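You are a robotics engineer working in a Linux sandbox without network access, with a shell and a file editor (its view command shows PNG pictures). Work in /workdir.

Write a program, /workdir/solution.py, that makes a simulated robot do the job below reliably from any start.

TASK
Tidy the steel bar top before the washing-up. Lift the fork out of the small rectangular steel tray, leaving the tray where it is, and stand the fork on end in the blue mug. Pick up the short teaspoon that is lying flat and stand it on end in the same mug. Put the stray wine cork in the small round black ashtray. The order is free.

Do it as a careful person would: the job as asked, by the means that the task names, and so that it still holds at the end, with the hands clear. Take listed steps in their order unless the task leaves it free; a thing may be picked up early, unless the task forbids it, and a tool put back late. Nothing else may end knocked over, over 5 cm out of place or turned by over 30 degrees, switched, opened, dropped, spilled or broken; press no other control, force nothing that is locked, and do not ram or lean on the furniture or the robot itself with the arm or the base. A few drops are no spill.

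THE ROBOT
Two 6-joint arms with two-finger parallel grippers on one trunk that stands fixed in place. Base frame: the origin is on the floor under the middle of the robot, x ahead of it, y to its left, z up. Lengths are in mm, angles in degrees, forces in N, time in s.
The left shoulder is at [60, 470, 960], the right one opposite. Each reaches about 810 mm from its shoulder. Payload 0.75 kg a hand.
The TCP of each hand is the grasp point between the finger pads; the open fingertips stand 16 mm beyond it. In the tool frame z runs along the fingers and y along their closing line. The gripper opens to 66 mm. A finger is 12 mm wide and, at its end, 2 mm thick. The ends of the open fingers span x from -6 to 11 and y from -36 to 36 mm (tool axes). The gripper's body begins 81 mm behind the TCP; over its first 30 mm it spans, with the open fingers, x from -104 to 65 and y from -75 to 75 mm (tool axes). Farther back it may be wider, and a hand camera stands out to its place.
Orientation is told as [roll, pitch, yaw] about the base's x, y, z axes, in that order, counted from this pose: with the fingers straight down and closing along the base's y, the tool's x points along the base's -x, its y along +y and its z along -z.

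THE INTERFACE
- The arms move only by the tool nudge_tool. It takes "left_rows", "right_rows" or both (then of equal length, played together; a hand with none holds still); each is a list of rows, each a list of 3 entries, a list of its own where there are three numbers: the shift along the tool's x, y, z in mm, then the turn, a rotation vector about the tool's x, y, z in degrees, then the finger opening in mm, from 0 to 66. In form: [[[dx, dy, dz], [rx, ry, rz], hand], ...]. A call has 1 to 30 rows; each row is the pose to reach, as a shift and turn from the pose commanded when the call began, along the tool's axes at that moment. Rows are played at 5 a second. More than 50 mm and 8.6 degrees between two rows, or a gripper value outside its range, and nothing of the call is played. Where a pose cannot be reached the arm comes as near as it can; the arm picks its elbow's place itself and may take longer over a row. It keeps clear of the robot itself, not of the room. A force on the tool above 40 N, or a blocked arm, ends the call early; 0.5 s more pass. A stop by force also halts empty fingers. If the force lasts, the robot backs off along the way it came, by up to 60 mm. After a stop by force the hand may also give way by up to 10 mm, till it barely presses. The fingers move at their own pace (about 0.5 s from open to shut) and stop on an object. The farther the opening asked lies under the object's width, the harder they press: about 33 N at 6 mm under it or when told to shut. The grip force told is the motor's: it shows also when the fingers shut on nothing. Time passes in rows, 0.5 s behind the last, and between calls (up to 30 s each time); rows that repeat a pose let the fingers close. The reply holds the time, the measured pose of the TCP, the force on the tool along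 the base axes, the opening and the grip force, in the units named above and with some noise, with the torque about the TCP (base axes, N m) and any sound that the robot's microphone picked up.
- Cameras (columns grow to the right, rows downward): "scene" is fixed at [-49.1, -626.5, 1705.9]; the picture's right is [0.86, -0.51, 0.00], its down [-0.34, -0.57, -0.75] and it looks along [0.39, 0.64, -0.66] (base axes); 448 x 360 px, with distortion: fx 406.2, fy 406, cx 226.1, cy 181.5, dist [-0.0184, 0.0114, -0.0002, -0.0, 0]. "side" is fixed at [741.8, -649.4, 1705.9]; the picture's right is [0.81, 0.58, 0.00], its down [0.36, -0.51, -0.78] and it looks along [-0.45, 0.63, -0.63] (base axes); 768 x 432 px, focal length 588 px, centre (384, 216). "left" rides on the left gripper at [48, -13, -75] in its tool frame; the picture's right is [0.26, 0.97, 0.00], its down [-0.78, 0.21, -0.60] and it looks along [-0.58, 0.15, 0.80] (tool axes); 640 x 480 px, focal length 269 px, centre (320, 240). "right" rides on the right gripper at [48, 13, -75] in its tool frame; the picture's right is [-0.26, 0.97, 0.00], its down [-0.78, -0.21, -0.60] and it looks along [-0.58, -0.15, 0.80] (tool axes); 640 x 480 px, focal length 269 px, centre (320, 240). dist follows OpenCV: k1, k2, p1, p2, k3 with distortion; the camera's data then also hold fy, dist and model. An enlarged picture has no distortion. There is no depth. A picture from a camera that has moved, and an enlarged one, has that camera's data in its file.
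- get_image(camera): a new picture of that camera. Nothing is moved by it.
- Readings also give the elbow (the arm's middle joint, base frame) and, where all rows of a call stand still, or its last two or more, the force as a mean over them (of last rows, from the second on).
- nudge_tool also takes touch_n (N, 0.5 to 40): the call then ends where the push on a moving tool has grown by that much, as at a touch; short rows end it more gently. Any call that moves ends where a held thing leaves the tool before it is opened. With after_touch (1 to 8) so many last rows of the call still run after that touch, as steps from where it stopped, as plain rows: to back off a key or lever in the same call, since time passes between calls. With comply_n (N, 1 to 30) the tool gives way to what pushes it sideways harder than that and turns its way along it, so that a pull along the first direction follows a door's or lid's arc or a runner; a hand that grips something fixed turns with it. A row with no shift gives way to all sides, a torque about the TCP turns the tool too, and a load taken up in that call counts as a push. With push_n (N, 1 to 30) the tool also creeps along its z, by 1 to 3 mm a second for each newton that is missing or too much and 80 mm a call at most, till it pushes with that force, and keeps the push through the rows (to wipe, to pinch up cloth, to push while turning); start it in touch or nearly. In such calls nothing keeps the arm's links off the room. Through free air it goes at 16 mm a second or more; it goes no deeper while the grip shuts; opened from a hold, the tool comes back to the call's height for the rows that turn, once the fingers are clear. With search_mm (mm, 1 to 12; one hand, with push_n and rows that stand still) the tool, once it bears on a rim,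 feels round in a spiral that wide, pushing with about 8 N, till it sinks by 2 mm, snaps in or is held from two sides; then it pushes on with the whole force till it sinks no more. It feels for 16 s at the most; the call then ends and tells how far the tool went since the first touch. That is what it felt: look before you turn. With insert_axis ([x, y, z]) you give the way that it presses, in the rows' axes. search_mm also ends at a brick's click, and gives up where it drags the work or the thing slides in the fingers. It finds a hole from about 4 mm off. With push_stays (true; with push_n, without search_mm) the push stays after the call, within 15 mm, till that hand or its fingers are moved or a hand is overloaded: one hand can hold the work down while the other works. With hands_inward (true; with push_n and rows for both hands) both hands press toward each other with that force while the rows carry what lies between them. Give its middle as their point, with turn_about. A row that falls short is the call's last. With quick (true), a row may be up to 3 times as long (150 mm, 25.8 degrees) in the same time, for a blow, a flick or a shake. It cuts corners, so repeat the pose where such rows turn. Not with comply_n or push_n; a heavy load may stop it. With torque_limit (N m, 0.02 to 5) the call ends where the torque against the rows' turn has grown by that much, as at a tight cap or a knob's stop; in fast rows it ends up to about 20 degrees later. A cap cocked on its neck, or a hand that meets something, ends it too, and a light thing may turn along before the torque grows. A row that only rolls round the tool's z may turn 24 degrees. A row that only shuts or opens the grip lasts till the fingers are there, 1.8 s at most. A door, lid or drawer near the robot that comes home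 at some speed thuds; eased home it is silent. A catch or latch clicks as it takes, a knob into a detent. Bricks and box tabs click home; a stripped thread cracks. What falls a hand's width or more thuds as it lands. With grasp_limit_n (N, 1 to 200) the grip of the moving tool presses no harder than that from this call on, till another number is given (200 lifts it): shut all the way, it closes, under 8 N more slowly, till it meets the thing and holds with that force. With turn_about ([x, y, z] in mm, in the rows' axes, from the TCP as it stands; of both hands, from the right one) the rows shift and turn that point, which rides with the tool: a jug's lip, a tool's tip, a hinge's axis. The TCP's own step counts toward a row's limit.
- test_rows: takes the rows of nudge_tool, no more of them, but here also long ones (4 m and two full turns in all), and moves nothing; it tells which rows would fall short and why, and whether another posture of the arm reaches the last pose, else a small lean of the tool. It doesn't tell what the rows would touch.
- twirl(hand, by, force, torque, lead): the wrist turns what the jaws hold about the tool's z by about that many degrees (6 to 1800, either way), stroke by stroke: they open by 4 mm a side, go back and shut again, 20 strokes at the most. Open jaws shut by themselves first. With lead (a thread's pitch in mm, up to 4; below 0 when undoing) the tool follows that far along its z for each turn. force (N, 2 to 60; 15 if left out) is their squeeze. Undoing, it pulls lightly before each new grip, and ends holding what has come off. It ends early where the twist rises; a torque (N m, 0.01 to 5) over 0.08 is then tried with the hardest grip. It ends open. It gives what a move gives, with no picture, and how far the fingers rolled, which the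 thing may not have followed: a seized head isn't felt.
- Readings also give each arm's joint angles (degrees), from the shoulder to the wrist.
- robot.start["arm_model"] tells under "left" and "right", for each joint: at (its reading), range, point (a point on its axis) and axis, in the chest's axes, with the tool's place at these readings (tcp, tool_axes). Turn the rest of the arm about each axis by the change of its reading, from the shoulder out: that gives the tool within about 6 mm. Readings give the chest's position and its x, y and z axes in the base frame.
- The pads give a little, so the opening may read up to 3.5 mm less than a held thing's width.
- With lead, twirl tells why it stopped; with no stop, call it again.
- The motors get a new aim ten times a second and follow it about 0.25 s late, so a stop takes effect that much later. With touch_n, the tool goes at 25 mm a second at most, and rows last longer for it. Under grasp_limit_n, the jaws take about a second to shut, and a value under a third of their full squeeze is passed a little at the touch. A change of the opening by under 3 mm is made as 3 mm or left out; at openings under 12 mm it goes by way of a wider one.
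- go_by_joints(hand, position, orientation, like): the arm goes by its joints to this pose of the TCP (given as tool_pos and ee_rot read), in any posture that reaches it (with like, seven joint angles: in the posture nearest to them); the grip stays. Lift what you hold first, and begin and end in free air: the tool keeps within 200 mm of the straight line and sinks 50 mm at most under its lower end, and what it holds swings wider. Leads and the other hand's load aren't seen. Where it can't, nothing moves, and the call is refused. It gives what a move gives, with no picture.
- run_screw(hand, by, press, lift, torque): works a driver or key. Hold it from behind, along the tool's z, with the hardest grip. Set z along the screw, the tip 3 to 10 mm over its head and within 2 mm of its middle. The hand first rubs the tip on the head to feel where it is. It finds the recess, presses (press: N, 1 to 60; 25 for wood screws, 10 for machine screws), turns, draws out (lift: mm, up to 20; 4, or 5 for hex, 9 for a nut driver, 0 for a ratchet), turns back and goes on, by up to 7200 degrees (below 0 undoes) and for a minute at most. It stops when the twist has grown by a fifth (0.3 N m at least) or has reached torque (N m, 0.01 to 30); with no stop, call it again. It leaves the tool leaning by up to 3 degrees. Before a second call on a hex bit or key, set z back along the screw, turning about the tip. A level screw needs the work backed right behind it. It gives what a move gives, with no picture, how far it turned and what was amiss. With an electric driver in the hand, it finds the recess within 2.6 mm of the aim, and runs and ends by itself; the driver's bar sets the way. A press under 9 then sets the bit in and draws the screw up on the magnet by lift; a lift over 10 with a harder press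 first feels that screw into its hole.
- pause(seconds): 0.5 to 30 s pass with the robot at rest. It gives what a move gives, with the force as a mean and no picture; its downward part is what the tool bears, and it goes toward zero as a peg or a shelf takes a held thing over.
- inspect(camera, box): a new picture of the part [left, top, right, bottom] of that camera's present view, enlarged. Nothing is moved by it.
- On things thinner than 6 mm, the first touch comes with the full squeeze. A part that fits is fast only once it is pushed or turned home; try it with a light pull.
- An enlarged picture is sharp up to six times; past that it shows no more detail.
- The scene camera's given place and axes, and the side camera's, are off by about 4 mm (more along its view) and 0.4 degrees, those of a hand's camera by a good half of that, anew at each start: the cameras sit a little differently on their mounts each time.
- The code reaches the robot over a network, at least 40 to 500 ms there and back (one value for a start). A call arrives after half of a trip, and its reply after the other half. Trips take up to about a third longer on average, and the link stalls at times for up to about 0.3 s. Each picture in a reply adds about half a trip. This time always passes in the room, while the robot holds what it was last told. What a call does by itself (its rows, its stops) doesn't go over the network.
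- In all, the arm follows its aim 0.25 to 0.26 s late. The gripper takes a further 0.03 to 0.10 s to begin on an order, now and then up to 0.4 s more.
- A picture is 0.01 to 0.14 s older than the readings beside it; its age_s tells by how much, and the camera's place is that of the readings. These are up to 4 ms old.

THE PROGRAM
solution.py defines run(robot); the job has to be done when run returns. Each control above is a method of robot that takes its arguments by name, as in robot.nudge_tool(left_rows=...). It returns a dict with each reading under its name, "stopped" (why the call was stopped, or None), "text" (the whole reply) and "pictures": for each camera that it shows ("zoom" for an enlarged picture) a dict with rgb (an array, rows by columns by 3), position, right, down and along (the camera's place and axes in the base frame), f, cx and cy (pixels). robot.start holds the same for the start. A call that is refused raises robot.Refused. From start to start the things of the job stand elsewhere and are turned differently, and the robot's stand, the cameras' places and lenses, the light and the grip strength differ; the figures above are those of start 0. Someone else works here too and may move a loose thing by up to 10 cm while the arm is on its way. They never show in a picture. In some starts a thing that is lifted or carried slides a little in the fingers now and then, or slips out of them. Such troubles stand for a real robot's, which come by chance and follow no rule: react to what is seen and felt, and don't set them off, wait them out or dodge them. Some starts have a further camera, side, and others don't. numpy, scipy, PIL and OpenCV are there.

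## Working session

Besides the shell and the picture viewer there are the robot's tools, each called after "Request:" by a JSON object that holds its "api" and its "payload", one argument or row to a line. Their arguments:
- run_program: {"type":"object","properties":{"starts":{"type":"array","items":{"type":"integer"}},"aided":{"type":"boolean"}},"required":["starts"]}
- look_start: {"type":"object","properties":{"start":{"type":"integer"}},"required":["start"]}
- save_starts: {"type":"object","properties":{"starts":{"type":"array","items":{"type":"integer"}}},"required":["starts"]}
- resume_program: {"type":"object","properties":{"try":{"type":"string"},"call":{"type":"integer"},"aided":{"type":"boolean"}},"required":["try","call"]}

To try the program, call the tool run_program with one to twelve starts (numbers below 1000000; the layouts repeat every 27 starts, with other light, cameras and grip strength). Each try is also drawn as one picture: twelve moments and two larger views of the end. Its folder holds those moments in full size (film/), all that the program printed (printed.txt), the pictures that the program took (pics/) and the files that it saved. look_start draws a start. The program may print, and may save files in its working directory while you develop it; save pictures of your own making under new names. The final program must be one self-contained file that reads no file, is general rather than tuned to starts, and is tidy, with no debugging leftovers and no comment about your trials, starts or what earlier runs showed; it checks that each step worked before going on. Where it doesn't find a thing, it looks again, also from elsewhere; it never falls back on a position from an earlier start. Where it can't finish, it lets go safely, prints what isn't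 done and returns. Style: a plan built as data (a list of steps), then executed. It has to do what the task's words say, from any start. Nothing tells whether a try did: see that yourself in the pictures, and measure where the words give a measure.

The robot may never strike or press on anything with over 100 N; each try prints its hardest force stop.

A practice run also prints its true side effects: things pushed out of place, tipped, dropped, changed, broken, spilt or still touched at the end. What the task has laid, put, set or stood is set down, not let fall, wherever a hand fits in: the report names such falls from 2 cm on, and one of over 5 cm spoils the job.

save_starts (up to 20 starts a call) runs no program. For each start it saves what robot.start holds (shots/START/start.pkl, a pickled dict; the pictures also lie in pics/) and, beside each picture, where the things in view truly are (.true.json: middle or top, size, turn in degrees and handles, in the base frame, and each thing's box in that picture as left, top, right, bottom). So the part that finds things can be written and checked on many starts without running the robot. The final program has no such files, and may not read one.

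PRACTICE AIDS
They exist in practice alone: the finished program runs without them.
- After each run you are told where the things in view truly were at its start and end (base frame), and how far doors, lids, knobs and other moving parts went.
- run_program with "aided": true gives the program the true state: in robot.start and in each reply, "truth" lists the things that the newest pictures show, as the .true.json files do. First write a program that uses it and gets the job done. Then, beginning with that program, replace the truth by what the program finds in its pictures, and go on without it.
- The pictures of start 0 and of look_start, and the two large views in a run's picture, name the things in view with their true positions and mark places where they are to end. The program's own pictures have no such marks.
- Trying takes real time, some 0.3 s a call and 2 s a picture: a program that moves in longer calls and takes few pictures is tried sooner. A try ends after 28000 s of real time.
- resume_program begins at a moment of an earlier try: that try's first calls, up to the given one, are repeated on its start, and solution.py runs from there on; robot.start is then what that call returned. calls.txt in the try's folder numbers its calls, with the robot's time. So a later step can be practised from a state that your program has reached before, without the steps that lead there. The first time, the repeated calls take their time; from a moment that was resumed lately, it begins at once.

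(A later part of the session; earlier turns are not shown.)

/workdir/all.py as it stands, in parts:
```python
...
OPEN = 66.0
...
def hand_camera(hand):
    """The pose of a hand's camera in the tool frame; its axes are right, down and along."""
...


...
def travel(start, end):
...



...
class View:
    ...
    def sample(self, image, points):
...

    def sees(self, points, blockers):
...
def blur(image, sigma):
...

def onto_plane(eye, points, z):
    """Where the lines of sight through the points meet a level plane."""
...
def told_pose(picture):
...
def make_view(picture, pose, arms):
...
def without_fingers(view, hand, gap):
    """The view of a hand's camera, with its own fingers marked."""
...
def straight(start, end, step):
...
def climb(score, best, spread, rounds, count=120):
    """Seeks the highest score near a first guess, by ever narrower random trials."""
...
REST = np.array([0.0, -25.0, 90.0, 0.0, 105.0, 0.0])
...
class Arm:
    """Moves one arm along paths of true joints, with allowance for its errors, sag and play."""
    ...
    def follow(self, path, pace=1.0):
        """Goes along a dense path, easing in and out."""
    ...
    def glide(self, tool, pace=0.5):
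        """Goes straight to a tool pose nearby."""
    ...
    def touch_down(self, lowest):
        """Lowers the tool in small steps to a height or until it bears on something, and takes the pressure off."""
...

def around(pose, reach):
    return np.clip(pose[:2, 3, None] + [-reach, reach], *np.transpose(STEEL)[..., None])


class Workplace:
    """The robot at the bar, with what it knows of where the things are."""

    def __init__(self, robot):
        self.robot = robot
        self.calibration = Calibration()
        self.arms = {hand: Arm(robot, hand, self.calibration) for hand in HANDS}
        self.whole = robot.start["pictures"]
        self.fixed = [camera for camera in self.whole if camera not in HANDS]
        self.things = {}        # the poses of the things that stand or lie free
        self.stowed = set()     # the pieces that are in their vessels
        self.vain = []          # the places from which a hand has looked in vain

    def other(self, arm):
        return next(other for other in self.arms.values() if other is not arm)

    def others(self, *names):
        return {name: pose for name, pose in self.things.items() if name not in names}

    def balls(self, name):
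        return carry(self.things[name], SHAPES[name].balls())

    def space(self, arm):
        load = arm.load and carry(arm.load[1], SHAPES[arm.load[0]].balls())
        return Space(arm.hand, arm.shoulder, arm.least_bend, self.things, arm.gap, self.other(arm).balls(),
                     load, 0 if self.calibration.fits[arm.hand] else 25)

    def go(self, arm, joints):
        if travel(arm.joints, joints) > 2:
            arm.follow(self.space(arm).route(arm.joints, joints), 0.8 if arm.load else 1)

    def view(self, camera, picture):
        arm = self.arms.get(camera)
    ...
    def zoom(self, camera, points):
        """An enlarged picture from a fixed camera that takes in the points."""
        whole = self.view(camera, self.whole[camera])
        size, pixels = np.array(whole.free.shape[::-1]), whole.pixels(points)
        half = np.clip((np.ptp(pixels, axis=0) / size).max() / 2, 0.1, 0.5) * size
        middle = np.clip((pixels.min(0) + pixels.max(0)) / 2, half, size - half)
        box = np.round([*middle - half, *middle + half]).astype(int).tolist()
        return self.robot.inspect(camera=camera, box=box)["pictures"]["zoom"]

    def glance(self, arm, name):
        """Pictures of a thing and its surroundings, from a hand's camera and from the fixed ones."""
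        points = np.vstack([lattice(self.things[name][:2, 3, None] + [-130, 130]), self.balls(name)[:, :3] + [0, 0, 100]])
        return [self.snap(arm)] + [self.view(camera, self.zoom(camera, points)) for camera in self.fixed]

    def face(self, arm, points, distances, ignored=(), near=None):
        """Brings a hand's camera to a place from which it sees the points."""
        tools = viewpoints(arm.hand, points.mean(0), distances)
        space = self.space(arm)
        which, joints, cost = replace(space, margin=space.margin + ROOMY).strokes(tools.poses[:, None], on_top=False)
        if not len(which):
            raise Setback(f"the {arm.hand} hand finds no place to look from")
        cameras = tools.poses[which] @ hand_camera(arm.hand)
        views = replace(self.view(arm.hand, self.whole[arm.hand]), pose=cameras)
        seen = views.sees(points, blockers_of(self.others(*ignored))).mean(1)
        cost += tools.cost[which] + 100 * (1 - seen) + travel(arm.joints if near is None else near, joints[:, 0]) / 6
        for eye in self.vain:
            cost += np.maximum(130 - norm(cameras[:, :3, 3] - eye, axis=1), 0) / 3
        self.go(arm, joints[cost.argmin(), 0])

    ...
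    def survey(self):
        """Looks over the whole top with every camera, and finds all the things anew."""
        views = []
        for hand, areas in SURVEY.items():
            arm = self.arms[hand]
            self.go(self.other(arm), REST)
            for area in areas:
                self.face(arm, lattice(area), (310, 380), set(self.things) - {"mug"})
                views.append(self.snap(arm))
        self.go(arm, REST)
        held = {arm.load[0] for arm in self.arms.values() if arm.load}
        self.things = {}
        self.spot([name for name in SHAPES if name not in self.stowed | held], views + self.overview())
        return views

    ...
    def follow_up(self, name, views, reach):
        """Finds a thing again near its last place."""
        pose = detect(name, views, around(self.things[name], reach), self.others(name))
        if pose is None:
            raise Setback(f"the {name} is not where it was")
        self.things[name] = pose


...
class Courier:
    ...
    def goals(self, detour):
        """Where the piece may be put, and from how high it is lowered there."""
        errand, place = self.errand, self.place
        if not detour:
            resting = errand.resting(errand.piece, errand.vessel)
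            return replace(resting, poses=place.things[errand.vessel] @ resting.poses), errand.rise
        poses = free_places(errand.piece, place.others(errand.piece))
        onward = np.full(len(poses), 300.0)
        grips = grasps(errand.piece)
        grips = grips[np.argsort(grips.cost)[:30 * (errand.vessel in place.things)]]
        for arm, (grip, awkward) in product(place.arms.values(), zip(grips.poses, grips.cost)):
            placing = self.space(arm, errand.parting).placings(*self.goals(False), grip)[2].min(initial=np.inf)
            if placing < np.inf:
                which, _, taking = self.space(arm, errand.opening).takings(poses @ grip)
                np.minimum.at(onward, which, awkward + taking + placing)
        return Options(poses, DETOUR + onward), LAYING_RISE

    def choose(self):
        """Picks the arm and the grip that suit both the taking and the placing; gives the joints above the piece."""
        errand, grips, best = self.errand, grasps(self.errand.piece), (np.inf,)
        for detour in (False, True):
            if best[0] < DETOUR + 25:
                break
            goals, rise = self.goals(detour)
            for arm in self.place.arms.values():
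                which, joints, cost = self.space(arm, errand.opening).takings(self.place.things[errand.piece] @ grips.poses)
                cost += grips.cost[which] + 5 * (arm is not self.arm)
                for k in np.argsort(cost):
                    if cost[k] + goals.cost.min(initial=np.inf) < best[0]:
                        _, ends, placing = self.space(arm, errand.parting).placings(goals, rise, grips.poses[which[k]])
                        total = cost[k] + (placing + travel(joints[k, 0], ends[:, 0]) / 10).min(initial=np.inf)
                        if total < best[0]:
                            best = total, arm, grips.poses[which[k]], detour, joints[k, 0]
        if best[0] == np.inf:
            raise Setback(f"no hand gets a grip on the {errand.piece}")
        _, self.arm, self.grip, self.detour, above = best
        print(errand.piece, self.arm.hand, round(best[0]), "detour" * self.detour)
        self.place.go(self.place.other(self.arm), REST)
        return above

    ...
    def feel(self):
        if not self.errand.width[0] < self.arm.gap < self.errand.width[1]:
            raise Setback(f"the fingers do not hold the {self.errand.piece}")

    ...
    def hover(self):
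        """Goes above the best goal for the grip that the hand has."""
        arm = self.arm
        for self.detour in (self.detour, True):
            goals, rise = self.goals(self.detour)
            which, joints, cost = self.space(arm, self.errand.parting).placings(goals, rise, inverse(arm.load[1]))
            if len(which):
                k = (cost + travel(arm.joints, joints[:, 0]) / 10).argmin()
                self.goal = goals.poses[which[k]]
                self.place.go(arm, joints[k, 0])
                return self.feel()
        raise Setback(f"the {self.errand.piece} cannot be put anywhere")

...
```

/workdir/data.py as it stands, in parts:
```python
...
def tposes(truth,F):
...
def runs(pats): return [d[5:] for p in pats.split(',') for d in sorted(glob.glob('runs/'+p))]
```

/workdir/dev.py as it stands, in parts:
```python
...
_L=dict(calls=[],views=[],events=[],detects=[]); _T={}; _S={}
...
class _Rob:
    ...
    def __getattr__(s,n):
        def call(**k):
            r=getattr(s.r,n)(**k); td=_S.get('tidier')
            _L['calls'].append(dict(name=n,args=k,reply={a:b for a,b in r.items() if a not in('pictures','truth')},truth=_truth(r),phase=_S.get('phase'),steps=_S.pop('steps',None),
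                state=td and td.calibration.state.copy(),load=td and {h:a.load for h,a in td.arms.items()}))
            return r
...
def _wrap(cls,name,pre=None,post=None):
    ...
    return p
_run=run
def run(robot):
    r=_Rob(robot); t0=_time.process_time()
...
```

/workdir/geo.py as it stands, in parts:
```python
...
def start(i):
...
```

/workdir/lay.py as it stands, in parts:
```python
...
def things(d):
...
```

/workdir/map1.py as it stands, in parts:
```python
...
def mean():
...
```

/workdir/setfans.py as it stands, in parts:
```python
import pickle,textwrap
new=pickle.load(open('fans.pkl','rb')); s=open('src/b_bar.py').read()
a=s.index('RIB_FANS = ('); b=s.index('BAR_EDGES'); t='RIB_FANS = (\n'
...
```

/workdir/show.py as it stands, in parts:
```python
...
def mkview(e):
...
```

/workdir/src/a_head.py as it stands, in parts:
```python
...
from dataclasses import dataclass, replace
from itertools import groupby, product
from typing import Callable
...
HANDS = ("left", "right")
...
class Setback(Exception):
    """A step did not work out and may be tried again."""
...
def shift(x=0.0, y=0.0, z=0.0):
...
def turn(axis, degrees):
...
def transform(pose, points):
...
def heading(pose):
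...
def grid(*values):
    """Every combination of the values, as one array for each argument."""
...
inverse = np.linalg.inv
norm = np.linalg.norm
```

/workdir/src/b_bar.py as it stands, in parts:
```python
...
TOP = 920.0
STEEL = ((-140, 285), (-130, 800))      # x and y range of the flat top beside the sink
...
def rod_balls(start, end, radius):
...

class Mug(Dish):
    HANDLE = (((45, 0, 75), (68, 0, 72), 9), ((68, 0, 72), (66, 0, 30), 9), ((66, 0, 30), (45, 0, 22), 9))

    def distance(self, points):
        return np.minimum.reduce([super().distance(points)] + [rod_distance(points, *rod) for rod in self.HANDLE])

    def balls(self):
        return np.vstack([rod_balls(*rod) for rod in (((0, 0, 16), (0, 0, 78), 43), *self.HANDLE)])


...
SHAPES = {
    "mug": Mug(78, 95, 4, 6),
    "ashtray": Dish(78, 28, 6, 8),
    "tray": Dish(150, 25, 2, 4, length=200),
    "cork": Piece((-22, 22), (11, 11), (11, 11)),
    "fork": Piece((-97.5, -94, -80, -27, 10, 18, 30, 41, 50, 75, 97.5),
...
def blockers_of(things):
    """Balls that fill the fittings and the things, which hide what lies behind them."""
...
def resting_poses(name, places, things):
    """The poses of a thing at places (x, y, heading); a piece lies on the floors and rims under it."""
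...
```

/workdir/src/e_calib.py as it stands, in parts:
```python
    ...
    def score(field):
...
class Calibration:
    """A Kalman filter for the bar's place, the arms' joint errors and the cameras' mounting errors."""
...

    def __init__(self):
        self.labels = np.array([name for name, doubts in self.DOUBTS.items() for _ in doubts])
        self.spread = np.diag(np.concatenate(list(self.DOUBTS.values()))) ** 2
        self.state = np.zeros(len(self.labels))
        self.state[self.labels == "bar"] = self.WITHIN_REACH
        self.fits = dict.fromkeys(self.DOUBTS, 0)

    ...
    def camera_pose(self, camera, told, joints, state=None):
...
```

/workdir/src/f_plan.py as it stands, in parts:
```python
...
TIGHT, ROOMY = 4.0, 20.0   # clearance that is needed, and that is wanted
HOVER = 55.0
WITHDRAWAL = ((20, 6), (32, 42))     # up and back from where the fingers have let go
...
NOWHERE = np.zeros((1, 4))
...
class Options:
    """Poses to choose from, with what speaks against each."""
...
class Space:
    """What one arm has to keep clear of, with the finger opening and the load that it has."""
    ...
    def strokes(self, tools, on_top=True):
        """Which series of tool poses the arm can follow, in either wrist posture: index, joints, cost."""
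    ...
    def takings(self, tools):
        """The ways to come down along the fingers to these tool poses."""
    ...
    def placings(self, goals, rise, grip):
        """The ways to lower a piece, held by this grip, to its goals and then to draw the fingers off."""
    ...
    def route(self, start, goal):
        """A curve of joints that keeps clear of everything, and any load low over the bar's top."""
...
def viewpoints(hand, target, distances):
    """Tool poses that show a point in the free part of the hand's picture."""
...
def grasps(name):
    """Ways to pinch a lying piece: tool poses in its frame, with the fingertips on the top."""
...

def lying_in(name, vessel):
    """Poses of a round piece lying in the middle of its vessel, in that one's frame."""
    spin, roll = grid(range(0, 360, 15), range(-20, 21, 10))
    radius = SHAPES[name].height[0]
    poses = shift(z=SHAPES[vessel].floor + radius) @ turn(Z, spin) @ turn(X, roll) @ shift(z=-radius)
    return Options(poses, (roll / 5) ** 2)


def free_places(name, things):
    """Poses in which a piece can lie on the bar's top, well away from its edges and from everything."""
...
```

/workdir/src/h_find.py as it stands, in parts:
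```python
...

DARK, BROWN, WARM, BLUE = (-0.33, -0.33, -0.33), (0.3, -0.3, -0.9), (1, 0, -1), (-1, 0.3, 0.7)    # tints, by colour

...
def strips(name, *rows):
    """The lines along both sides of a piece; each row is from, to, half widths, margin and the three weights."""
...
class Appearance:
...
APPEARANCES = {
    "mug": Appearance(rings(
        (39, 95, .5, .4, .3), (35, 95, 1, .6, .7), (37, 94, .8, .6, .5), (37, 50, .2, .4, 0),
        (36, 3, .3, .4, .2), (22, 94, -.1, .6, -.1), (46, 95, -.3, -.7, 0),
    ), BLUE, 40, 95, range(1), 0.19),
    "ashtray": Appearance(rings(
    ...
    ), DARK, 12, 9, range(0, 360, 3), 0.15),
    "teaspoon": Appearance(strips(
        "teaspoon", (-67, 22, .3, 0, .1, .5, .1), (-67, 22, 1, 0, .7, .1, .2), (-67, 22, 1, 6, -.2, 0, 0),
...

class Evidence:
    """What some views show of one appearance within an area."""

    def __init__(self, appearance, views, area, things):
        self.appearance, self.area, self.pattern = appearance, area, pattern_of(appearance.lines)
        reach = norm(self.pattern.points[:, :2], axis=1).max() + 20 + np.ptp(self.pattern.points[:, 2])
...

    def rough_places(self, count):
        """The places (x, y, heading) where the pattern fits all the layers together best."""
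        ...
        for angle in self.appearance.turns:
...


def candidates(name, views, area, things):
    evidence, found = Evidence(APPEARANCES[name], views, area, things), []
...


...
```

```bash
cd /workdir && cp -r src src_v2 && python - <<'EOF'
s=open('src/h_find.py').read()
a=s.index('class Evidence'); 
head=s[:a].rstrip()+'''
# How the pieces look in their vessels, where the utensils show only their handles.
INSIDE = {
    "cork": APPEARANCES["cork"],
    "teaspoon": Appearance(strips(
        "teaspoon", (-67, -43, .3, 0, 0, .5, .2), (-67, -43, 1, 0, 1, 0, .3), (-67, -43, 1, 5, 0, -.4, -.2),
        (-40, -16, .3, 0, 0, 1, .2), (-40, -16, 1, 0, 1, 0, .3), (-40, -16, 1, 5, 0, -.8, -.2),
    ), STEELY, 10, 105, range(1), 0.15),
    "fork": Appearance(strips(
        "fork", (-94, -49, .3, 0, 0, .5, .2), (-94, -49, 1, 0, 1, 0, .3), (-94, -49, 1, 5, 0, -.4, -.2),
        (-46, -4, .3, 0, 0, .5, .1), (-46, -4, 1, 0, .5, 0, .1), (-46, -4, 1, 5, 0, -.3, -.1),
    ), STEELY, 10, 125, range(1), 0.15),
}


'''
head=head.replace('''DARK, BROWN, WARM, BLUE = (-0.33, -0.33, -0.33), (0.3, -0.3, -0.9), (1, 0, -1), (-1, 0.3, 0.7)    # tints, by colour''',
'''# Tints, as weights for red, green and blue.
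DARK, BROWN, WARM = (-0.33, -0.33, -0.33), (0.3, -0.3, -0.9), (1, 0, -1)
BLUE, STEELY = (-1, 0.3, 0.7), (0.6, -0.3, -0.9)''')
body=s[a:s.index('def candidates')]
body=body.replace('''    def rough_places''','''    def score(self, pose):
        return self.total(pose[None])[0] / (self.seen(pose) + 0.25) ** 0.85

    def rough_places''')
tail='''def around(pose, reach):
    return np.clip(pose[:2, 3, None] + [-reach, reach], *np.transpose(STEEL)[..., None])


def detect(name, views, area, things):
    """The pose of a thing whose middle lies in an area, or None if the views do not show it there."""
    def fit(places):
        return evidence.total(resting_poses(name, places, things))

    evidence = Evidence(APPEARANCES[name], views, area, things)
    places = [climb(fit, place, 9 * np.eye(3), 8, 60)[1] for place in evidence.rough_places(5)]
    pose = max(resting_poses(name, np.reshape(places, (-1, 3)), things), key=evidence.score, default=None)
    by_chance = np.interp(np.ptp(area, axis=1).max(), (24, 220, 900), (0.7, 1, 1.35))    # a wide area has more lookalikes
    return pose if places and evidence.score(pose) > by_chance * evidence.appearance.enough else None


def detect_inside(name, views, vessel, poses, things):
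    """The one of these poses in a vessel in which the views show a piece, or None."""
    evidence = Evidence(INSIDE[name], views, around(vessel, 60), things)
    pose = vessel @ poses[evidence.total(vessel @ poses).argmax()]
    return pose if evidence.score(pose) > evidence.appearance.enough else None


def turned_to_handle(mug, views, things):
    """The mug's pose, turned to where the views show blue beside its body."""
    poses = mug @ turn(Z, np.arange(0, 360, 6))
    points = transform(poses, np.vstack([straight(start, end, 6) for start, end, _ in Mug.HANDLE[:2]]))
    body, votes = carry(mug, rod_balls(*Mug.BODY)), np.zeros(len(poses))
    for view in views:
        behind = np.insert(onto_plane(view.pose[:3, 3], points, TOP), 2, TOP, -1)
        seen = view.sees(behind, body) & view.sees(points, blockers_of(things))
        if seen.any():
            blue = view.sample(blur(np.log(np.float32(view.rgb) + 20) @ np.float32(BLUE), 1), points)
            votes += ((np.clip((blue - np.median(blue[seen])) / 0.3, 0, 1) - 0.25) * seen).sum(1)
    return poses[votes.argmax()]
'''
open('src/h_find.py','w').write(head+body+tail)

s=open('src/b_bar.py').read()
s=s.replace('''class Mug(Dish):
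''','''class Mug(Dish):
    BODY = (0, 0, 16), (0, 0, 78), 43
''').replace("(((0, 0, 16), (0, 0, 78), 43), *self.HANDLE)","(self.BODY, *self.HANDLE)")
open('src/b_bar.py','w').write(s)

s=open('src/f_plan.py').read()
s=s.replace('''def lying_in(''','''def leaning_in(name, vessel):
    """Poses that a utensil may settle in against the rim of its vessel, in that one's frame."""
    dish, piece = SHAPES[vessel], SHAPES[name]
    place, swing, lean = grid(range(0, 360, 3), range(-45, 46, 15), range(16, 45, 4))
    within = (dish.height - dish.floor) / np.cos(np.radians(np.minimum(lean, 36)))
    rim = turn(Z, place) @ shift(dish.width / 2 - dish.wall - 2, 0, dish.height)
    return rim @ turn(Z, swing) @ turn(Y, lean + 90) @ shift(within - piece.along[-1], 0, -6)


def rolling_in(name, vessel):
    """Poses that a round piece may settle in on the floor of its vessel, in that one's frame."""
    x, y, spin = grid(range(-9, 10, 3), range(-15, 16, 3), range(0, 180, 10))
    return turn(Z, spin) @ shift(x, y, SHAPES[vessel].floor)


def lying_in(''')
open('src/f_plan.py','w').write(s)

s=open('src/e_calib.py').read()
s=s.replace('''    def __init__(self):
        self.labels = np.array([name for name, doubts in self.DOUBTS.items() for _ in doubts])
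''','''    def __init__(self):
        self.labels = np.array([name for name, doubts in self.DOUBTS.items() for _ in doubts])
        self.reset()

    def reset(self):
''')
open('src/e_calib.py','w').write(s)
EOF
cat > src/i_job.py <<'EOF'


# ---------------------------------------------------------------------------- looking

HALVES = (((-150, 280), (-130, 280)), ((-150, 250), (180, 600)))
SURVEY = {"right": (((-130, 130), (-90, 90)), ((-100, 260), (70, 250))),
          "left": (((-140, 60), (340, 580)), ((-140, 80), (130, 370)))}
NEARBY, IN_PLACE = 110, 12     # how far from its last place a thing is sought


def lattice(area):
    return grid(*(np.linspace(*span, 5) for span in area), [TOP]).T


class Workplace:
    """The robot at the bar, with what it knows of where the things are."""

    def __init__(self, robot):
        self.robot = robot
        self.calibration = Calibration()
        self.arms = {hand: Arm(robot, hand, self.calibration) for hand in HANDS}
        self.whole = robot.start["pictures"]
        self.fixed = [camera for camera in self.whole if camera not in HANDS]
        self.things = {}        # the poses of the things that are not in a hand
        self.stowed = set()     # the pieces that are in their vessels
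        self.vain = []          # the places from which a hand has looked in vain

    def other(self, arm):
        return next(other for other in self.arms.values() if other is not arm)

    def others(self, *names):
        return {name: pose for name, pose in self.things.items() if name not in names}

    def balls(self, name):
        return carry(self.things[name], SHAPES[name].balls())

    def space(self, arm):
        load = arm.load and carry(arm.load[1], SHAPES[arm.load[0]].balls())
        return Space(arm.hand, arm.shoulder, arm.least_bend, self.things, arm.gap, self.other(arm).balls(),
                     load, 25 if self.calibration.fits[arm.hand] < 2 else 0)

    def go(self, arm, joints):
        if travel(arm.joints, joints) > 2:
            arm.follow(self.space(arm).route(arm.joints, joints), 0.8 if arm.load else 1)

    def view(self, camera, picture):
        arm = self.arms.get(camera)
        pose = self.calibration.camera_pose(camera, told_pose(picture), arm and arm.readings)
        view = make_view(picture, pose, np.vstack([other.balls() for other in self.arms.values() if other is not arm]))
        return without_fingers(view, camera, arm.gap) if arm else view

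    def learn(self, camera, picture):
        arm = self.arms.get(camera)
        blockers = blockers_of(self.things) if self.calibration.fits["bar"] else NOWHERE
        return self.calibration.learn(self.view(camera, picture), camera, told_pose(picture),
                                      arm and arm.readings, blockers)

    def snap(self, arm):
        return self.learn(arm.hand, self.robot.get_image(camera=arm.hand)["pictures"][arm.hand])

    def zoom(self, camera, points):
        """An enlarged picture from a fixed camera that takes in the points."""
        whole = self.view(camera, self.whole[camera])
        size, pixels = np.array(whole.free.shape[::-1]), whole.pixels(points)
        half = np.clip((np.ptp(pixels, axis=0) / size).max() / 2, 0.1, 0.5) * size
        middle = np.clip((pixels.min(0) + pixels.max(0)) / 2, half, size - half)
        box = np.round([*middle - half, *middle + half]).astype(int).tolist()
        return self.robot.inspect(camera=camera, box=box)["pictures"]["zoom"]

    def overview(self):
        return [self.learn(camera, self.zoom(camera, lattice(area))) for camera in self.fixed for area in HALVES]

    def glance(self, arm, name):
        """Pictures of a thing and its surroundings, from a hand's camera and from the fixed ones."""
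        points = np.vstack([lattice(self.things[name][:2, 3, None] + [-130, 130]), self.balls(name)[:, :3] + [0, 0, 100]])
        return [self.snap(arm)] + [self.view(camera, self.zoom(camera, points)) for camera in self.fixed]

    def face(self, arm, points, distances, ignored=(), near=None):
        """Brings a hand's camera to a place from which it sees the points."""
        tools = viewpoints(arm.hand, points.mean(0), distances)
        space = self.space(arm)
        which, joints, cost = replace(space, margin=space.margin + ROOMY).strokes(tools.poses[:, None], on_top=False)
        if not len(which):
            raise Setback(f"the {arm.hand} hand finds no place to look from")
        cameras = tools.poses[which] @ hand_camera(arm.hand)
        views = replace(self.view(arm.hand, self.whole[arm.hand]), pose=cameras)
        seen = views.sees(points, blockers_of(self.others(*ignored))).mean(1)
        cost += tools.cost[which] + 100 * (1 - seen) + travel(arm.joints if near is None else near, joints[:, 0]) / 6
        for eye in self.vain:
            cost += np.maximum(130 - norm(cameras[:, :3, 3] - eye, axis=1), 0) / 3
        self.go(arm, joints[cost.argmin(), 0])

    def spot(self, name, views, area):
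        """Notes where the views show a thing within an area; tells whether they do."""
        others = self.others(name, *self.stowed)
        pose, before = detect(name, views, area, others), self.things.get(name)
        if pose is None:
            return False
        if name == "mug":
            unmoved = before is not None and norm((pose - before)[:2, 3]) < 20
            pose = (pose @ turn(Z, heading(before) - heading(pose)) if unmoved
                    else turned_to_handle(pose, views, others))
        self.things[name] = pose
        return True

    def follow_up(self, arm, name, reach):
        """Whether a thing is seen, from where the hand is, near its last place."""
        return self.spot(name, self.glance(arm, name), around(self.things[name], reach))

    def look_at(self, arm, name, near=None):
        """Takes a close look at a thing, and forgets its place if it is not about there."""
        self.face(arm, self.balls(name)[:, :3], (210, 270), [name], near)
        if not self.follow_up(arm, name, NEARBY):
            del self.things[name]
            raise Setback(f"the {name} is not where it was")

    def find_bar(self):
        """Takes pictures until the ribs in several of them agree on where the bar stands."""
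        looks = [self.overview] + [partial(self.snap, arm) for arm in self.arms.values()]
        for order in permutations(looks):
            self.calibration.reset()
            for look in order:
                look()
            if self.calibration.fits["bar"] > 1:
                return self.spot("mug", self.overview(), STEEL)
        raise Setback("the pictures do not show where the bar stands")

    def survey(self):
        """Looks over the whole top with every camera, and finds all the things anew."""
        views = []
        for hand, areas in SURVEY.items():
            arm = self.arms[hand]
            self.go(self.other(arm), REST)
            for area in areas:
                self.face(arm, lattice(area), (310, 380), set(self.things) - {"mug"})
                views.append(self.snap(arm))
        self.go(arm, REST)
        eyes = [view.pose[:3, 3] for view in views]
        views += self.overview()
        self.things = {name: self.things[name] for name in self.stowed}
        held = {arm.load[0] for arm in self.arms.values() if arm.load}
        if not all([self.spot(name, views, STEEL) for name in SHAPES if name not in self.stowed | held]):
            self.vain += eyes

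    def rest(self):
        for arm in self.arms.values():
            self.go(arm, REST)


# ---------------------------------------------------------------------------- handling

DETOUR = 45.0       # the cost of laying a piece down on its way, to take a better grip
LAYING_RISE = 45.0


@dataclass(frozen=True)
class Errand:
    piece: str
    vessel: str
    resting: Callable    # gives the poses that the piece may be left in
    settling: Callable   # and those that it may come to by itself
    rise: float          # from how high it is lowered
    width: tuple         # the least and the most that the opening reads when it is held
    opening: float       # of the fingers, to take it
    parting: float       # and to let it go


class Courier:
    """Takes one piece to its vessel. Each step raises a Setback unless it has seen or felt that it worked."""

    def __init__(self, place, errand):
        self.place, self.errand = place, errand
        self.arm = self.grip = self.goal = None
        self.above = None      # the tool pose from which the hand has gone down, while it is down
        self.detour = False    # whether the piece goes onto the top instead of into its vessel
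        self.done = False

    def lying(self):
        return self.errand.piece in set(self.place.things) - self.place.stowed

    def holding(self):
        return bool(self.arm and self.arm.load)

    def out_of_hand(self):
        return not self.lying() and not self.holding()

    def lost(self):
        known = self.errand.piece in self.place.things or self.holding()
        return not known or self.errand.vessel not in self.place.things

    def gripping(self):
        return self.errand.width[0] < self.arm.gap < self.errand.width[1]

    def feel(self):
        if not self.gripping():
            raise Setback(f"the fingers do not hold the {self.errand.piece}")

    def space(self, arm, gap):
        return Space(arm.hand, arm.shoulder, arm.least_bend, self.place.others(self.errand.piece), gap, NOWHERE)

    def goals(self, detour):
        """Where the piece may be put, and from how high it is lowered there."""
        errand, place = self.errand, self.place
        if not detour:
            resting = errand.resting(errand.piece, errand.vessel)
            return replace(resting, poses=place.things[errand.vessel] @ resting.poses), errand.rise
        poses = free_places(errand.piece, place.others(errand.piece))
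        onward = np.full(len(poses), 300.0)
        grips = grasps(errand.piece)
        grips = grips[np.argsort(grips.cost)[:30 * (errand.vessel in place.things)]]
        for arm, (grip, awkward) in product(place.arms.values(), zip(grips.poses, grips.cost)):
            placing = self.space(arm, errand.parting).placings(*self.goals(False), grip)[2].min(initial=np.inf)
            if placing < np.inf:
                which, _, taking = self.space(arm, errand.opening).takings(poses @ grip)
                np.minimum.at(onward, which, awkward + taking + placing)
        return Options(poses, DETOUR + onward), LAYING_RISE

    def choose(self):
        """Picks the arm and the grip that suit both the taking and the placing; gives the joints above the piece."""
        errand, grips, best = self.errand, grasps(self.errand.piece), (np.inf,)
        for detour in (False, True):
            if best[0] < DETOUR + 25:
                break
            goals, rise = self.goals(detour)
            for arm in self.place.arms.values():
                which, joints, cost = self.space(arm, errand.opening).takings(self.place.things[errand.piece] @ grips.poses)
                cost += grips.cost[which] + 5 * (arm is not self.arm)
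                for k in np.argsort(cost):
                    if cost[k] + goals.cost.min(initial=np.inf) < best[0]:
                        _, ends, placing = self.space(arm, errand.parting).placings(goals, rise, grips.poses[which[k]])
                        total = cost[k] + (placing + travel(joints[k, 0], ends[:, 0]) / 10).min(initial=np.inf)
                        if total < best[0]:
                            best = total, arm, grips.poses[which[k]], detour, joints[k, 0]
        if best[0] == np.inf:
            del self.place.things[errand.piece]
            raise Setback(f"no hand gets a grip on the {errand.piece}")
        _, self.arm, self.grip, self.detour, above = best
        self.place.go(self.place.other(self.arm), REST)
        return above

    def hover(self):
        """Goes above the best goal for the grip that the hand has."""
        arm = self.arm
        for self.detour in (self.detour, True):
            goals, rise = self.goals(self.detour)
            which, joints, cost = self.space(arm, self.errand.parting).placings(goals, rise, inverse(arm.load[1]))
            if len(which):
                k = (cost + travel(arm.joints, joints[:, 0]) / 10).argmin()
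                self.goal = goals.poses[which[k]]
                self.place.go(arm, joints[k, 0])
                return self.feel()
        raise Setback(f"the {self.errand.piece} cannot be put anywhere")

    def locate(self):
        self.place.survey()
        if self.errand.vessel not in self.place.things:
            raise Setback(f"the {self.errand.vessel} is not in sight")

    def approach(self):
        place, name = self.place, self.errand.piece
        above = self.choose()
        place.look_at(self.arm, name, above)
        above = self.choose()
        place.go(self.arm, above)
        if not place.follow_up(self.arm, name, IN_PLACE):
            raise Setback(f"the {name} is not under the hand")

    def take(self):
        arm, errand = self.arm, self.errand
        tool = self.place.things[errand.piece] @ self.grip
        self.above, arm.opening = arm.tool, errand.opening
        arm.glide(tool @ shift(z=-25))
        arm.glide(shift(z=7) @ tool)
        arm.touch_down(tool[2, 3] - 14)
        arm.grip(0)
        self.feel()
        del self.place.things[errand.piece]
        arm.load = errand.piece, inverse(self.grip)
        arm.glide(arm.tool @ shift(z=-HOVER))
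        self.above = None
        self.feel()

    def carry(self):
        self.hover()
        if not self.detour:
            if not self.place.follow_up(self.arm, self.errand.vessel, NEARBY):
                self.place.look_at(self.arm, self.errand.vessel)
            self.hover()

    def lower(self):
        arm = self.arm
        tool, self.above = self.goal @ inverse(arm.load[1]), arm.tool
        arm.glide(shift(z=(arm.tool - tool)[2, 3] / 2) @ tool, 0.4)
        arm.glide(shift(z=12) @ tool, 0.4)
        arm.touch_down(tool[2, 3] - 2)
        self.feel()

    def release(self):
        arm, place = self.arm, self.place
        arm.grip(self.errand.parting)
        arm.load, place.things[self.errand.piece] = None, self.goal
        if not self.detour:
            place.stowed.add(self.errand.piece)
        tool = arm.tool
        for up, back in WITHDRAWAL:
            arm.glide(shift(z=up) @ tool @ shift(z=-back))
        self.above, arm.opening = None, OPEN

    def confirm(self):
        place, piece, vessel = self.place, self.errand.piece, self.errand.vessel
        poses = self.errand.settling(piece, vessel)
        ends = transform(place.things[vessel] @ poses[::97], SHAPES[piece].balls()[:1, :3])[:, 0]
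        arm = self.arm or min(place.arms.values(), key=lambda arm: norm(arm.shoulder - ends[0]))
        views = []
        for _ in range(3):
            place.face(arm, np.vstack([ends, place.balls(vessel)[:, :3]]), (250, 310), [vessel, *place.stowed])
            views = place.glance(arm, vessel)
            if place.spot(vessel, views, around(place.things[vessel], NEARBY)):
                pose = detect_inside(piece, views, place.things[vessel], poses, place.others(vessel, *place.stowed))
                if pose is not None:
                    place.things[piece], self.done = pose, True
                    return place.stowed.add(piece)
            place.vain.append(views[0].pose[:3, 3])
        place.stowed.discard(piece)
        place.things.pop(piece, None)
        raise Setback(f"the {piece} is not seen in the {vessel}")

    def recover(self):
        """After a setback: notes whether the piece is still held, and brings the hand back up."""
        arm = self.arm
        if arm is None:
            return
        if not (arm.load and self.gripping()):
            arm.load = None
            arm.grip(max(arm.gap, self.errand.opening))
        if self.above is not None:
            above, self.above = self.above, None
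            arm.glide(above)
        if not arm.load:
            arm.opening = OPEN

    def lay_aside(self):
        self.detour = True
        self.hover()
        self.lower()
        self.release()


# ---------------------------------------------------------------------------- the plan

TRIES = 8
ERRANDS = (Errand("cork", "ashtray", lying_in, rolling_in, 45, (15, 26), 42, 31),
           Errand("teaspoon", "mug", standing_in, leaning_in, 122, (0.6, 14), 30, 22),
           Errand("fork", "mug", standing_in, leaning_in, 122, (0.6, 14), 30, 22))


@dataclass(frozen=True)
class Step:
    """Something to do if it is due; after a setback, its remedy is applied and its stage begins again."""
    stage: str
    action: Callable
    due: Callable = lambda: True
    remedy: Callable = lambda: None
    finished: Callable = lambda: True


def make_plan(place, couriers):
    plan = [Step("find the bar", place.find_bar)]
    for courier in couriers:
        errand = courier.errand
        step = partial(Step, f"put the {errand.piece} in the {errand.vessel}", remedy=courier.recover,
                       finished=lambda courier=courier: courier.done)
        plan += [step(courier.locate, courier.lost),
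                 step(courier.approach, courier.lying),
                 step(courier.take, courier.lying),
                 step(courier.carry, courier.holding),
                 step(courier.lower, courier.holding),
                 step(courier.release, courier.holding),
                 step(courier.confirm, courier.out_of_hand),
                 Step(f"let go of the {errand.piece}", courier.lay_aside, courier.holding, courier.recover)]
    return plan + [Step("draw the hands clear", place.rest)]


def attempt(action):
    try:
        action()
        return True
    except Setback as setback:
        print(setback)
        return False


def execute(steps):
    """Goes through the steps of a stage until it is finished; tells whether it is."""
    for _ in range(TRIES):
        failed = next((step for step in steps if step.due() and not attempt(step.action)), None)
        if failed:
            attempt(failed.remedy)
        elif steps[-1].finished():
            return True
    return False


def run(robot):
    place = Workplace(robot)
    plan = make_plan(place, [Courier(place, errand) for errand in ERRANDS])
    for stage, steps in groupby(plan, key=lambda step: step.stage):
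        if not (place.calibration.fits["bar"] > 1 or stage == plan[0].stage) or not execute(list(steps)):
            print("Not done:", stage)
EOF
sed -i 's/^from itertools import groupby, product/from functools import partial\nfrom itertools import groupby, permutations, product/' src/a_head.py
python - <<'EOF'
s=open('/workdir/dev.py').read()
s=s.replace("_run=run\n",'''_inside=detect_inside
def detect_inside(name,views,vessel,poses,things):
    p=_inside(name,views,vessel,poses,things); E=Evidence(INSIDE[name],views,around(vessel,60),things); b=vessel@poses[E.total(vessel@poses).argmax()]
    print(name,'inside',round(float(E.score(b)),2))
    _L.setdefault('insides',[]).append(dict(name=name,views=[_S['vid'].get(id(v.rgb)) for v in views],vessel=vessel,things=things,result=p,truth=dict(_T),call=len(_L['calls'])))
    return p
_wrap(Courier,'choose',post=lambda s,r:_L['events'].append((len(_L['calls']),s.errand.piece,s.arm.hand,s.detour)))
_wrap(Courier,'take',post=lambda s,r:s.place.view(s.arm.hand,s.place.robot.get_image(camera=s.arm.hand)['pictures'][s.arm.hand]))
_attempt=attempt
def attempt(action):
    def loud():
        try: action()
        except Setback as e: raise Setback(f"[{len(_L['calls'])} {_S.get('phase')}] "+str(e)[:130])
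    return _attempt(loud)
_run=run
''')
open('/workdir/dev.py','w').write(s)
EOF
./build.sh log
cat > t24.py <<'EOF'
from data import *
ST={'cork':(rolling_in,'ashtray'),'teaspoon':(leaning_in,'mug'),'fork':(leaning_in,'mug')}
def one(d):
    L=load(d); F=L['F']-[2,1.3,0]; out=[]
    for name,(f,ves) in ST.items():
        poses=f(name,ves); line=f'{d[9:]} {name[:4]}'
        sets={tuple(x['views']):x['phase'] for x in L['detects'] if x['phase'].startswith('confirm') and x['name']==ves}
        sets.update({(e['n'],):'s' for e in L['views'] if e['phase']=='survey' and e['camera'] in HANDS and e['call']<25})
        for ids,ph in sets.items():
            V=[mkview(L['views'][i]) for i in ids if L['views'][i]['camera']!='side']; tr=L['views'][ids[0]]['truth']; T=tposes(tr,F)
            m=detect(ves,V,around(T[ves],30),{})
            if m is None: continue
            E=Evidence(INSIDE[name],V,around(m,60),{}); b=m@poses[E.total(m@poses).argmax()]
            inn=norm(np.array(tr[name]['centre'])[:2]-F[:2]-m[:2,3])<45
            line+=f' | {ph[-4:]} {"IN" if inn else "--"} {E.score(b):.2f} n{E.seen(b):.1f}'
        out.append(line)
    return out
if __name__=='__main__':
    R=Pool(2).map(one,runs(sys.argv[1]))
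    for k in range(3):
        for o in R: print(o[k])
EOF
python t24.py '009*'
```

```text
10 cork | cork IN 0.25 n2.0 | s -- -0.05 n1.0
11 cork | cork IN 0.25 n2.0 | s -- 0.17 n1.0 | s -- -0.01 n1.0
12 cork | cork IN 0.33 n2.0 | s -- 0.08 n1.0 | s -- -0.02 n1.0
13 cork | cork IN 0.26 n2.0 | s -- 0.15 n1.0 | s -- 0.08 n0.8
14 cork | cork IN 0.30 n2.0 | s -- 0.01 n1.0 | s -- 0.06 n0.1
15 cork | cork IN 0.27 n2.0 | s -- 0.10 n1.0 | s -- -0.02 n1.0
16 cork | cork IN 0.32 n2.0 | s -- -0.05 n1.0 | s -- -0.04 n1.0
17 cork | cork IN 0.25 n2.0 | s -- 0.14 n1.0 | s -- 0.07 n0.8
9 cork | cork IN 0.21 n2.0 | s -- 0.12 n1.0 | s -- 0.10 n0.9
10 teas | poon IN 0.26 n1.8 | fork IN 0.20 n2.0 | s -- 0.12 n1.0
11 teas | poon IN 0.30 n1.0 | fork IN 0.20 n1.4 | s -- 0.11 n1.0 | s -- 0.07 n1.0
12 teas | poon IN 0.33 n1.7 | fork IN 0.22 n2.0 | s -- 0.16 n0.8
13 teas | poon IN 0.33 n2.0 | s -- 0.16 n1.0 | s -- 0.10 n1.0
14 teas | poon IN 0.11 n2.0 | fork IN 0.25 n1.6 | s -- 0.26 n0.5 | s -- 0.05 n1.0
15 teas | poon IN 0.40 n1.0 | s -- 0.16 n1.0 | s -- 0.12 n1.0
16 teas | fork -- 0.23 n1.9 | s -- 0.17 n1.0 | s -- 0.09 n1.0
17 teas | poon IN 0.19 n2.0 | fork IN 0.23 n2.0 | s -- 0.14 n1.0 | s -- 0.10 n1.0
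9 teas | poon IN 0.24 n2.0 | fork IN 0.25 n2.0 | s -- 0.04 n1.0
10 fork | poon -- 0.25 n1.2 | fork IN 0.18 n1.6 | s -- 0.15 n1.0
11 fork | poon -- 0.22 n1.0 | fork IN 0.11 n2.0 | s -- 0.16 n1.0 | s -- 0.05 n1.0
12 fork | poon -- 0.12 n2.0 | fork IN 0.16 n1.8 | s -- 0.10 n1.0
13 fork | poon -- 0.22 n2.0 | s -- 0.12 n1.0 | s -- 0.19 n1.0
14 fork | poon -- 0.08 n2.0 | fork IN 0.27 n1.2 | s -- 0.23 n0.5 | s -- 0.02 n1.0
15 fork | poon -- 0.18 n0.8 | s -- 0.12 n1.0 | s -- 0.16 n1.0
16 fork | fork IN 0.21 n1.2 | s -- 0.26 n1.0 | s -- 0.06 n1.0
17 fork | poon -- 0.13 n1.5 | fork IN 0.19 n1.5 | s -- 0.12 n0.9 | s -- 0.09 n1.0
9 fork | poon -- 0.14 n1.9 | fork IN 0.23 n1.6 | s -- 0.06 n0.5
```

```bash
cd /workdir && cat >> dev.py <<'EOF'
if GATHER:
    _inside2=detect_inside
    def detect_inside(name,views,vessel,poses,things):
        _inside2(name,views,vessel,poses,things)
        if norm(np.array(_T[name]['centre'])[:2]-_S['F'][:2]-vessel[:2,3])>45: return None
        E=Evidence(INSIDE[name],views,around(vessel,60),things); return vessel@poses[E.total(vessel@poses).argmax()]
    def _more(s,r):
        place=s.place; poses=leaning_in('fork','mug'); ends=transform(place.things['mug']@poses[::97],SHAPES['fork'].balls()[:1,:3])[:,0]
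        arm=s.arm; keep=list(place.vain)
        if s.errand.piece=='cork':
            arm=min(place.arms.values(),key=lambda a:norm(a.shoulder-ends[0])); place.go(place.other(arm),REST)
        else: place.vain.append((arm.tool@hand_camera(arm.hand))[:3,3])
        try:
            place.face(arm,np.vstack([ends,place.balls('mug')[:,:3]]),(250,310),['mug',*place.stowed]); views=place.glance(arm,'mug')
            place.spot('mug',views,around(place.things['mug'],NEARBY)); _inside2('fork',views,place.things['mug'],poses,place.others('mug',*place.stowed))
        except Setback as e: print('more',e)
        place.vain=keep
    _wrap(Courier,'confirm',post=_more)
EOF
cat > build.sh <<'EOF'
#!/bin/bash
# build.sh final | cheat | log | gather
cd /workdir; cat src/*.py > solution.py
if [ "$1" != final ]; then echo "CHEAT='$1'=='cheat'; GATHER='$1'=='gather'" >> solution.py; cat dev.py >> solution.py; fi
python -m py_compile solution.py
EOF
./build.sh gather
```

```text
(no output)
```

Request:
{"api": "run_program", "payload": {
  "starts": [18,19],
  "aided": true
}}

```text
start 18: the program ran to its end; ended at 358 s after 207 calls; force stops 0; side effects: none; picture: runs/010_start18/film.png
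truly, at the start (base frame, mm): fork middle [470.0, -280.0, 935.0], turned 178.0 degrees; mug middle [672.0, -147.0, 968.0], turned -55.0 degrees; teaspoon middle [384.0, -106.0, 928.0], turned 170.0 degrees; wine cork middle [427.0, 66.0, 931.0], turned -93.0 degrees; ashtray middle [391.0, 215.0, 934.0], turned -76.0 degrees; white beer tap middle [520.0, 485.0, 1275.0], turned to -0.0 degrees (shut 0.0, open 50.0); amber beer tap middle [520.0, 640.0, 1275.0], turned to 0.0 degrees (shut 0.0, open 50.0); dark beer tap middle [520.0, 285.0, 1275.0], turned to 0.0 degrees (shut 0.0, open 50.0); sausage tray middle [470.0, -280.0, 932.0], turned 145.0 degrees; cherry beer tap middle [520.0, 175.0, 1275.0], turned to -0.0 degrees (shut 0.0, open 50.0); blonde beer tap middle [520.0, 790.0, 1275.0], turned to -0.0 degrees (shut 0.0, open 50.0); sleeve of plastic cups middle [575.0, 200.0, 1020.0], turned 0.0 degrees; spray bottle trigger middle [675.0, 263.0, 1113.0], turned to -0.0 degrees (shut 0.0, open 20.0)
truly, at the end (base frame, mm): fork middle [688.0, -131.0, 1007.0], turned -176.0 degrees; mug middle [672.0, -147.0, 968.0], turned -55.0 degrees; teaspoon middle [384.0, -106.0, 928.0], turned 170.0 degrees; wine cork middle [387.0, 221.0, 939.0], turned -166.0 degrees; ashtray middle [390.0, 217.0, 934.0], turned -76.0 degrees; white beer tap middle [520.0, 485.0, 1275.0], turned to -0.0 degrees (shut 0.0, open 50.0); amber beer tap middle [520.0, 640.0, 1275.0], turned to 0.0 degrees (shut 0.0, open 50.0); dark beer tap middle [520.0, 285.0, 1275.0], turned to 0.0 degrees (shut 0.0, open 50.0); sausage tray middle [472.0, -273.0, 932.0], turned 146.0 degrees; cherry beer tap middle [520.0, 175.0, 1275.0], turned to -0.0 degrees (shut 0.0, open 50.0);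 blonde beer tap middle [520.0, 790.0, 1275.0], turned to -0.0 degrees (shut 0.0, open 50.0); sleeve of plastic cups middle [575.0, 200.0, 1020.0], turned 0.0 degrees; sink spout middle [652.0, -652.0, 1035.0], turned to -26.0 degrees (shut -42.0, open 42.0); spray bottle trigger middle [675.0, 263.0, 1113.0], turned to -0.0 degrees (shut 0.0, open 20.0)
truly, parts that move: white beer tap turns from 0 (shut) to 50 (open) degrees: -0 at the start, -0 to -0 on the way, -0 at the end; amber beer tap turns from 0 (shut) to 50 (open) degrees: 0 at the start, 0 to 0 on the way, 0 at the end; dark beer tap turns from 0 (shut) to 50 (open) degrees: 0 at the start, 0 to 0 on the way, 0 at the end; cherry beer tap turns from 0 (shut) to 50 (open) degrees: -0 at the start, -0 to -0 on the way, -0 at the end; blonde beer tap turns from 0 (shut) to 50 (open) degrees: -0 at the start, -0 to -0 on the way, -0 at the end; spray bottle trigger turns from 0 (shut) to 20 (open) degrees: -0 at the start, -0 to -0 on the way, -0 at the end; sink spout turns from -42 (shut) to 42 (open) degrees: -26 at the start, -26 to -26 on the way, -26 at the end; bucket handle turns from 0 (shut) to 240 (open) degrees: -0 at the start, -0 to -0 on the way, -0 at the end
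cork inside 0.27
fork inside 0.08
[75 take teaspoon] the right arm cannot go straight there
[87 take teaspoon] the right arm cannot go straight there
[99 take teaspoon] the right arm cannot go straight there
[111 take teaspoon] the right arm cannot go straight there
[123 take teaspoon] the right arm cannot go straight there
[135 take teaspoon] the right arm cannot go straight there
[147 take teaspoon] the right arm cannot go straight there
[159 take teaspoon] the right arm cannot go straight there
Not done: put the teaspoon in the mug
fork inside 0.29
fork inside 0.24
cpu 58 calls 207

start 19: the program ran to its end; ended at 421 s after 211 calls; force stops 0; side effects: none; picture: runs/010_start19/film.png
truly, at the start (base frame, mm): fork middle [470.0, -130.0, 935.0], turned 178.0 degrees; mug middle [587.0, 40.0, 968.0], turned 0.0 degrees; teaspoon middle [436.0, 44.0, 927.0], turned 12.0 degrees; wine cork middle [438.0, 170.0, 931.0], turned 21.0 degrees; ashtray middle [442.0, 262.0, 934.0], turned 147.0 degrees; cherry beer tap middle [520.0, 325.0, 1275.0], turned to -0.0 degrees (shut 0.0, open 50.0); sink spout middle [652.0, -502.0, 1035.0], turned to -26.0 degrees (shut -42.0, open 42.0); dark beer tap middle [520.0, 435.0, 1275.0], turned to 0.0 degrees (shut 0.0, open 50.0); sleeve of plastic cups middle [575.0, 350.0, 1020.0], turned 0.0 degrees; sausage tray middle [470.0, -130.0, 932.0], turned 145.0 degrees
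truly, at the end (base frame, mm): fork middle [470.0, -130.0, 935.0], turned 178.0 degrees; mug middle [587.0, 40.0, 968.0], turned 0.0 degrees; teaspoon middle [587.0, 29.0, 989.0], turned 155.0 degrees; wine cork middle [442.0, 265.0, 939.0], turned 19.0 degrees; ashtray middle [441.0, 266.0, 934.0], turned 147.0 degrees; dark beer tap middle [520.0, 435.0, 1275.0], turned to 0.0 degrees (shut 0.0, open 50.0); cherry beer tap middle [520.0, 325.0, 1275.0], turned to -0.0 degrees (shut 0.0, open 50.0); white beer tap middle [520.0, 635.0, 1275.0], turned to -0.0 degrees (shut 0.0, open 50.0); sleeve of plastic cups middle [575.0, 350.0, 1020.0], turned 0.0 degrees; sink spout middle [652.0, -502.0, 1035.0], turned to -26.0 degrees (shut -42.0, open 42.0); spray bottle trigger middle [675.0, 413.0, 1113.0], turned to -0.0 degrees (shut 0.0, open 20.0); amber beer tap middle [520.0, 790.0, 1275.0], turned to 0.0 degrees (shut 0.0, open 50.0); spray bottle middle [685.0, 385.0, 1039.0], turned -70.0 degrees
truly, parts that move: cherry beer tap turns from 0 (shut) to 50 (open) degrees: -0 at the start, -0 to -0 on the way, -0 at the end; sink spout turns from -42 (shut) to 42 (open) degrees: -26 at the start, -26 to -26 on the way, -26 at the end; dark beer tap turns from 0 (shut) to 50 (open) degrees: 0 at the start, 0 to 0 on the way, 0 at the end; white beer tap turns from 0 (shut) to 50 (open) degrees: -0 at the start, -0 to -0 on the way, -0 at the end; spray bottle trigger turns from 0 (shut) to 20 (open) degrees: -0 at the start, -0 to -0 on the way, -0 at the end; amber beer tap turns from 0 (shut) to 50 (open) degrees: 0 at the start, 0 to 0 on the way, 0 at the end; hot tap turns from 0 (shut) to 180 (open) degrees: 0 at the start, 0 to 0 on the way, 0 at the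 end
cork inside 0.24
fork inside 0.11
teaspoon inside 0.23
fork inside 0.18
[112 approach fork] no hand gets a grip on the fork
[127 approach fork] no hand gets a grip on the fork
[141 approach fork] no hand gets a grip on the fork
[155 approach fork] no hand gets a grip on the fork
[169 approach fork] no hand gets a grip on the fork
[183 approach fork] no hand gets a grip on the fork
[197 approach fork] no hand gets a grip on the fork
[211 approach fork] no hand gets a grip on the fork
Not done: put the fork in the mug
cpu 112 calls 211
```

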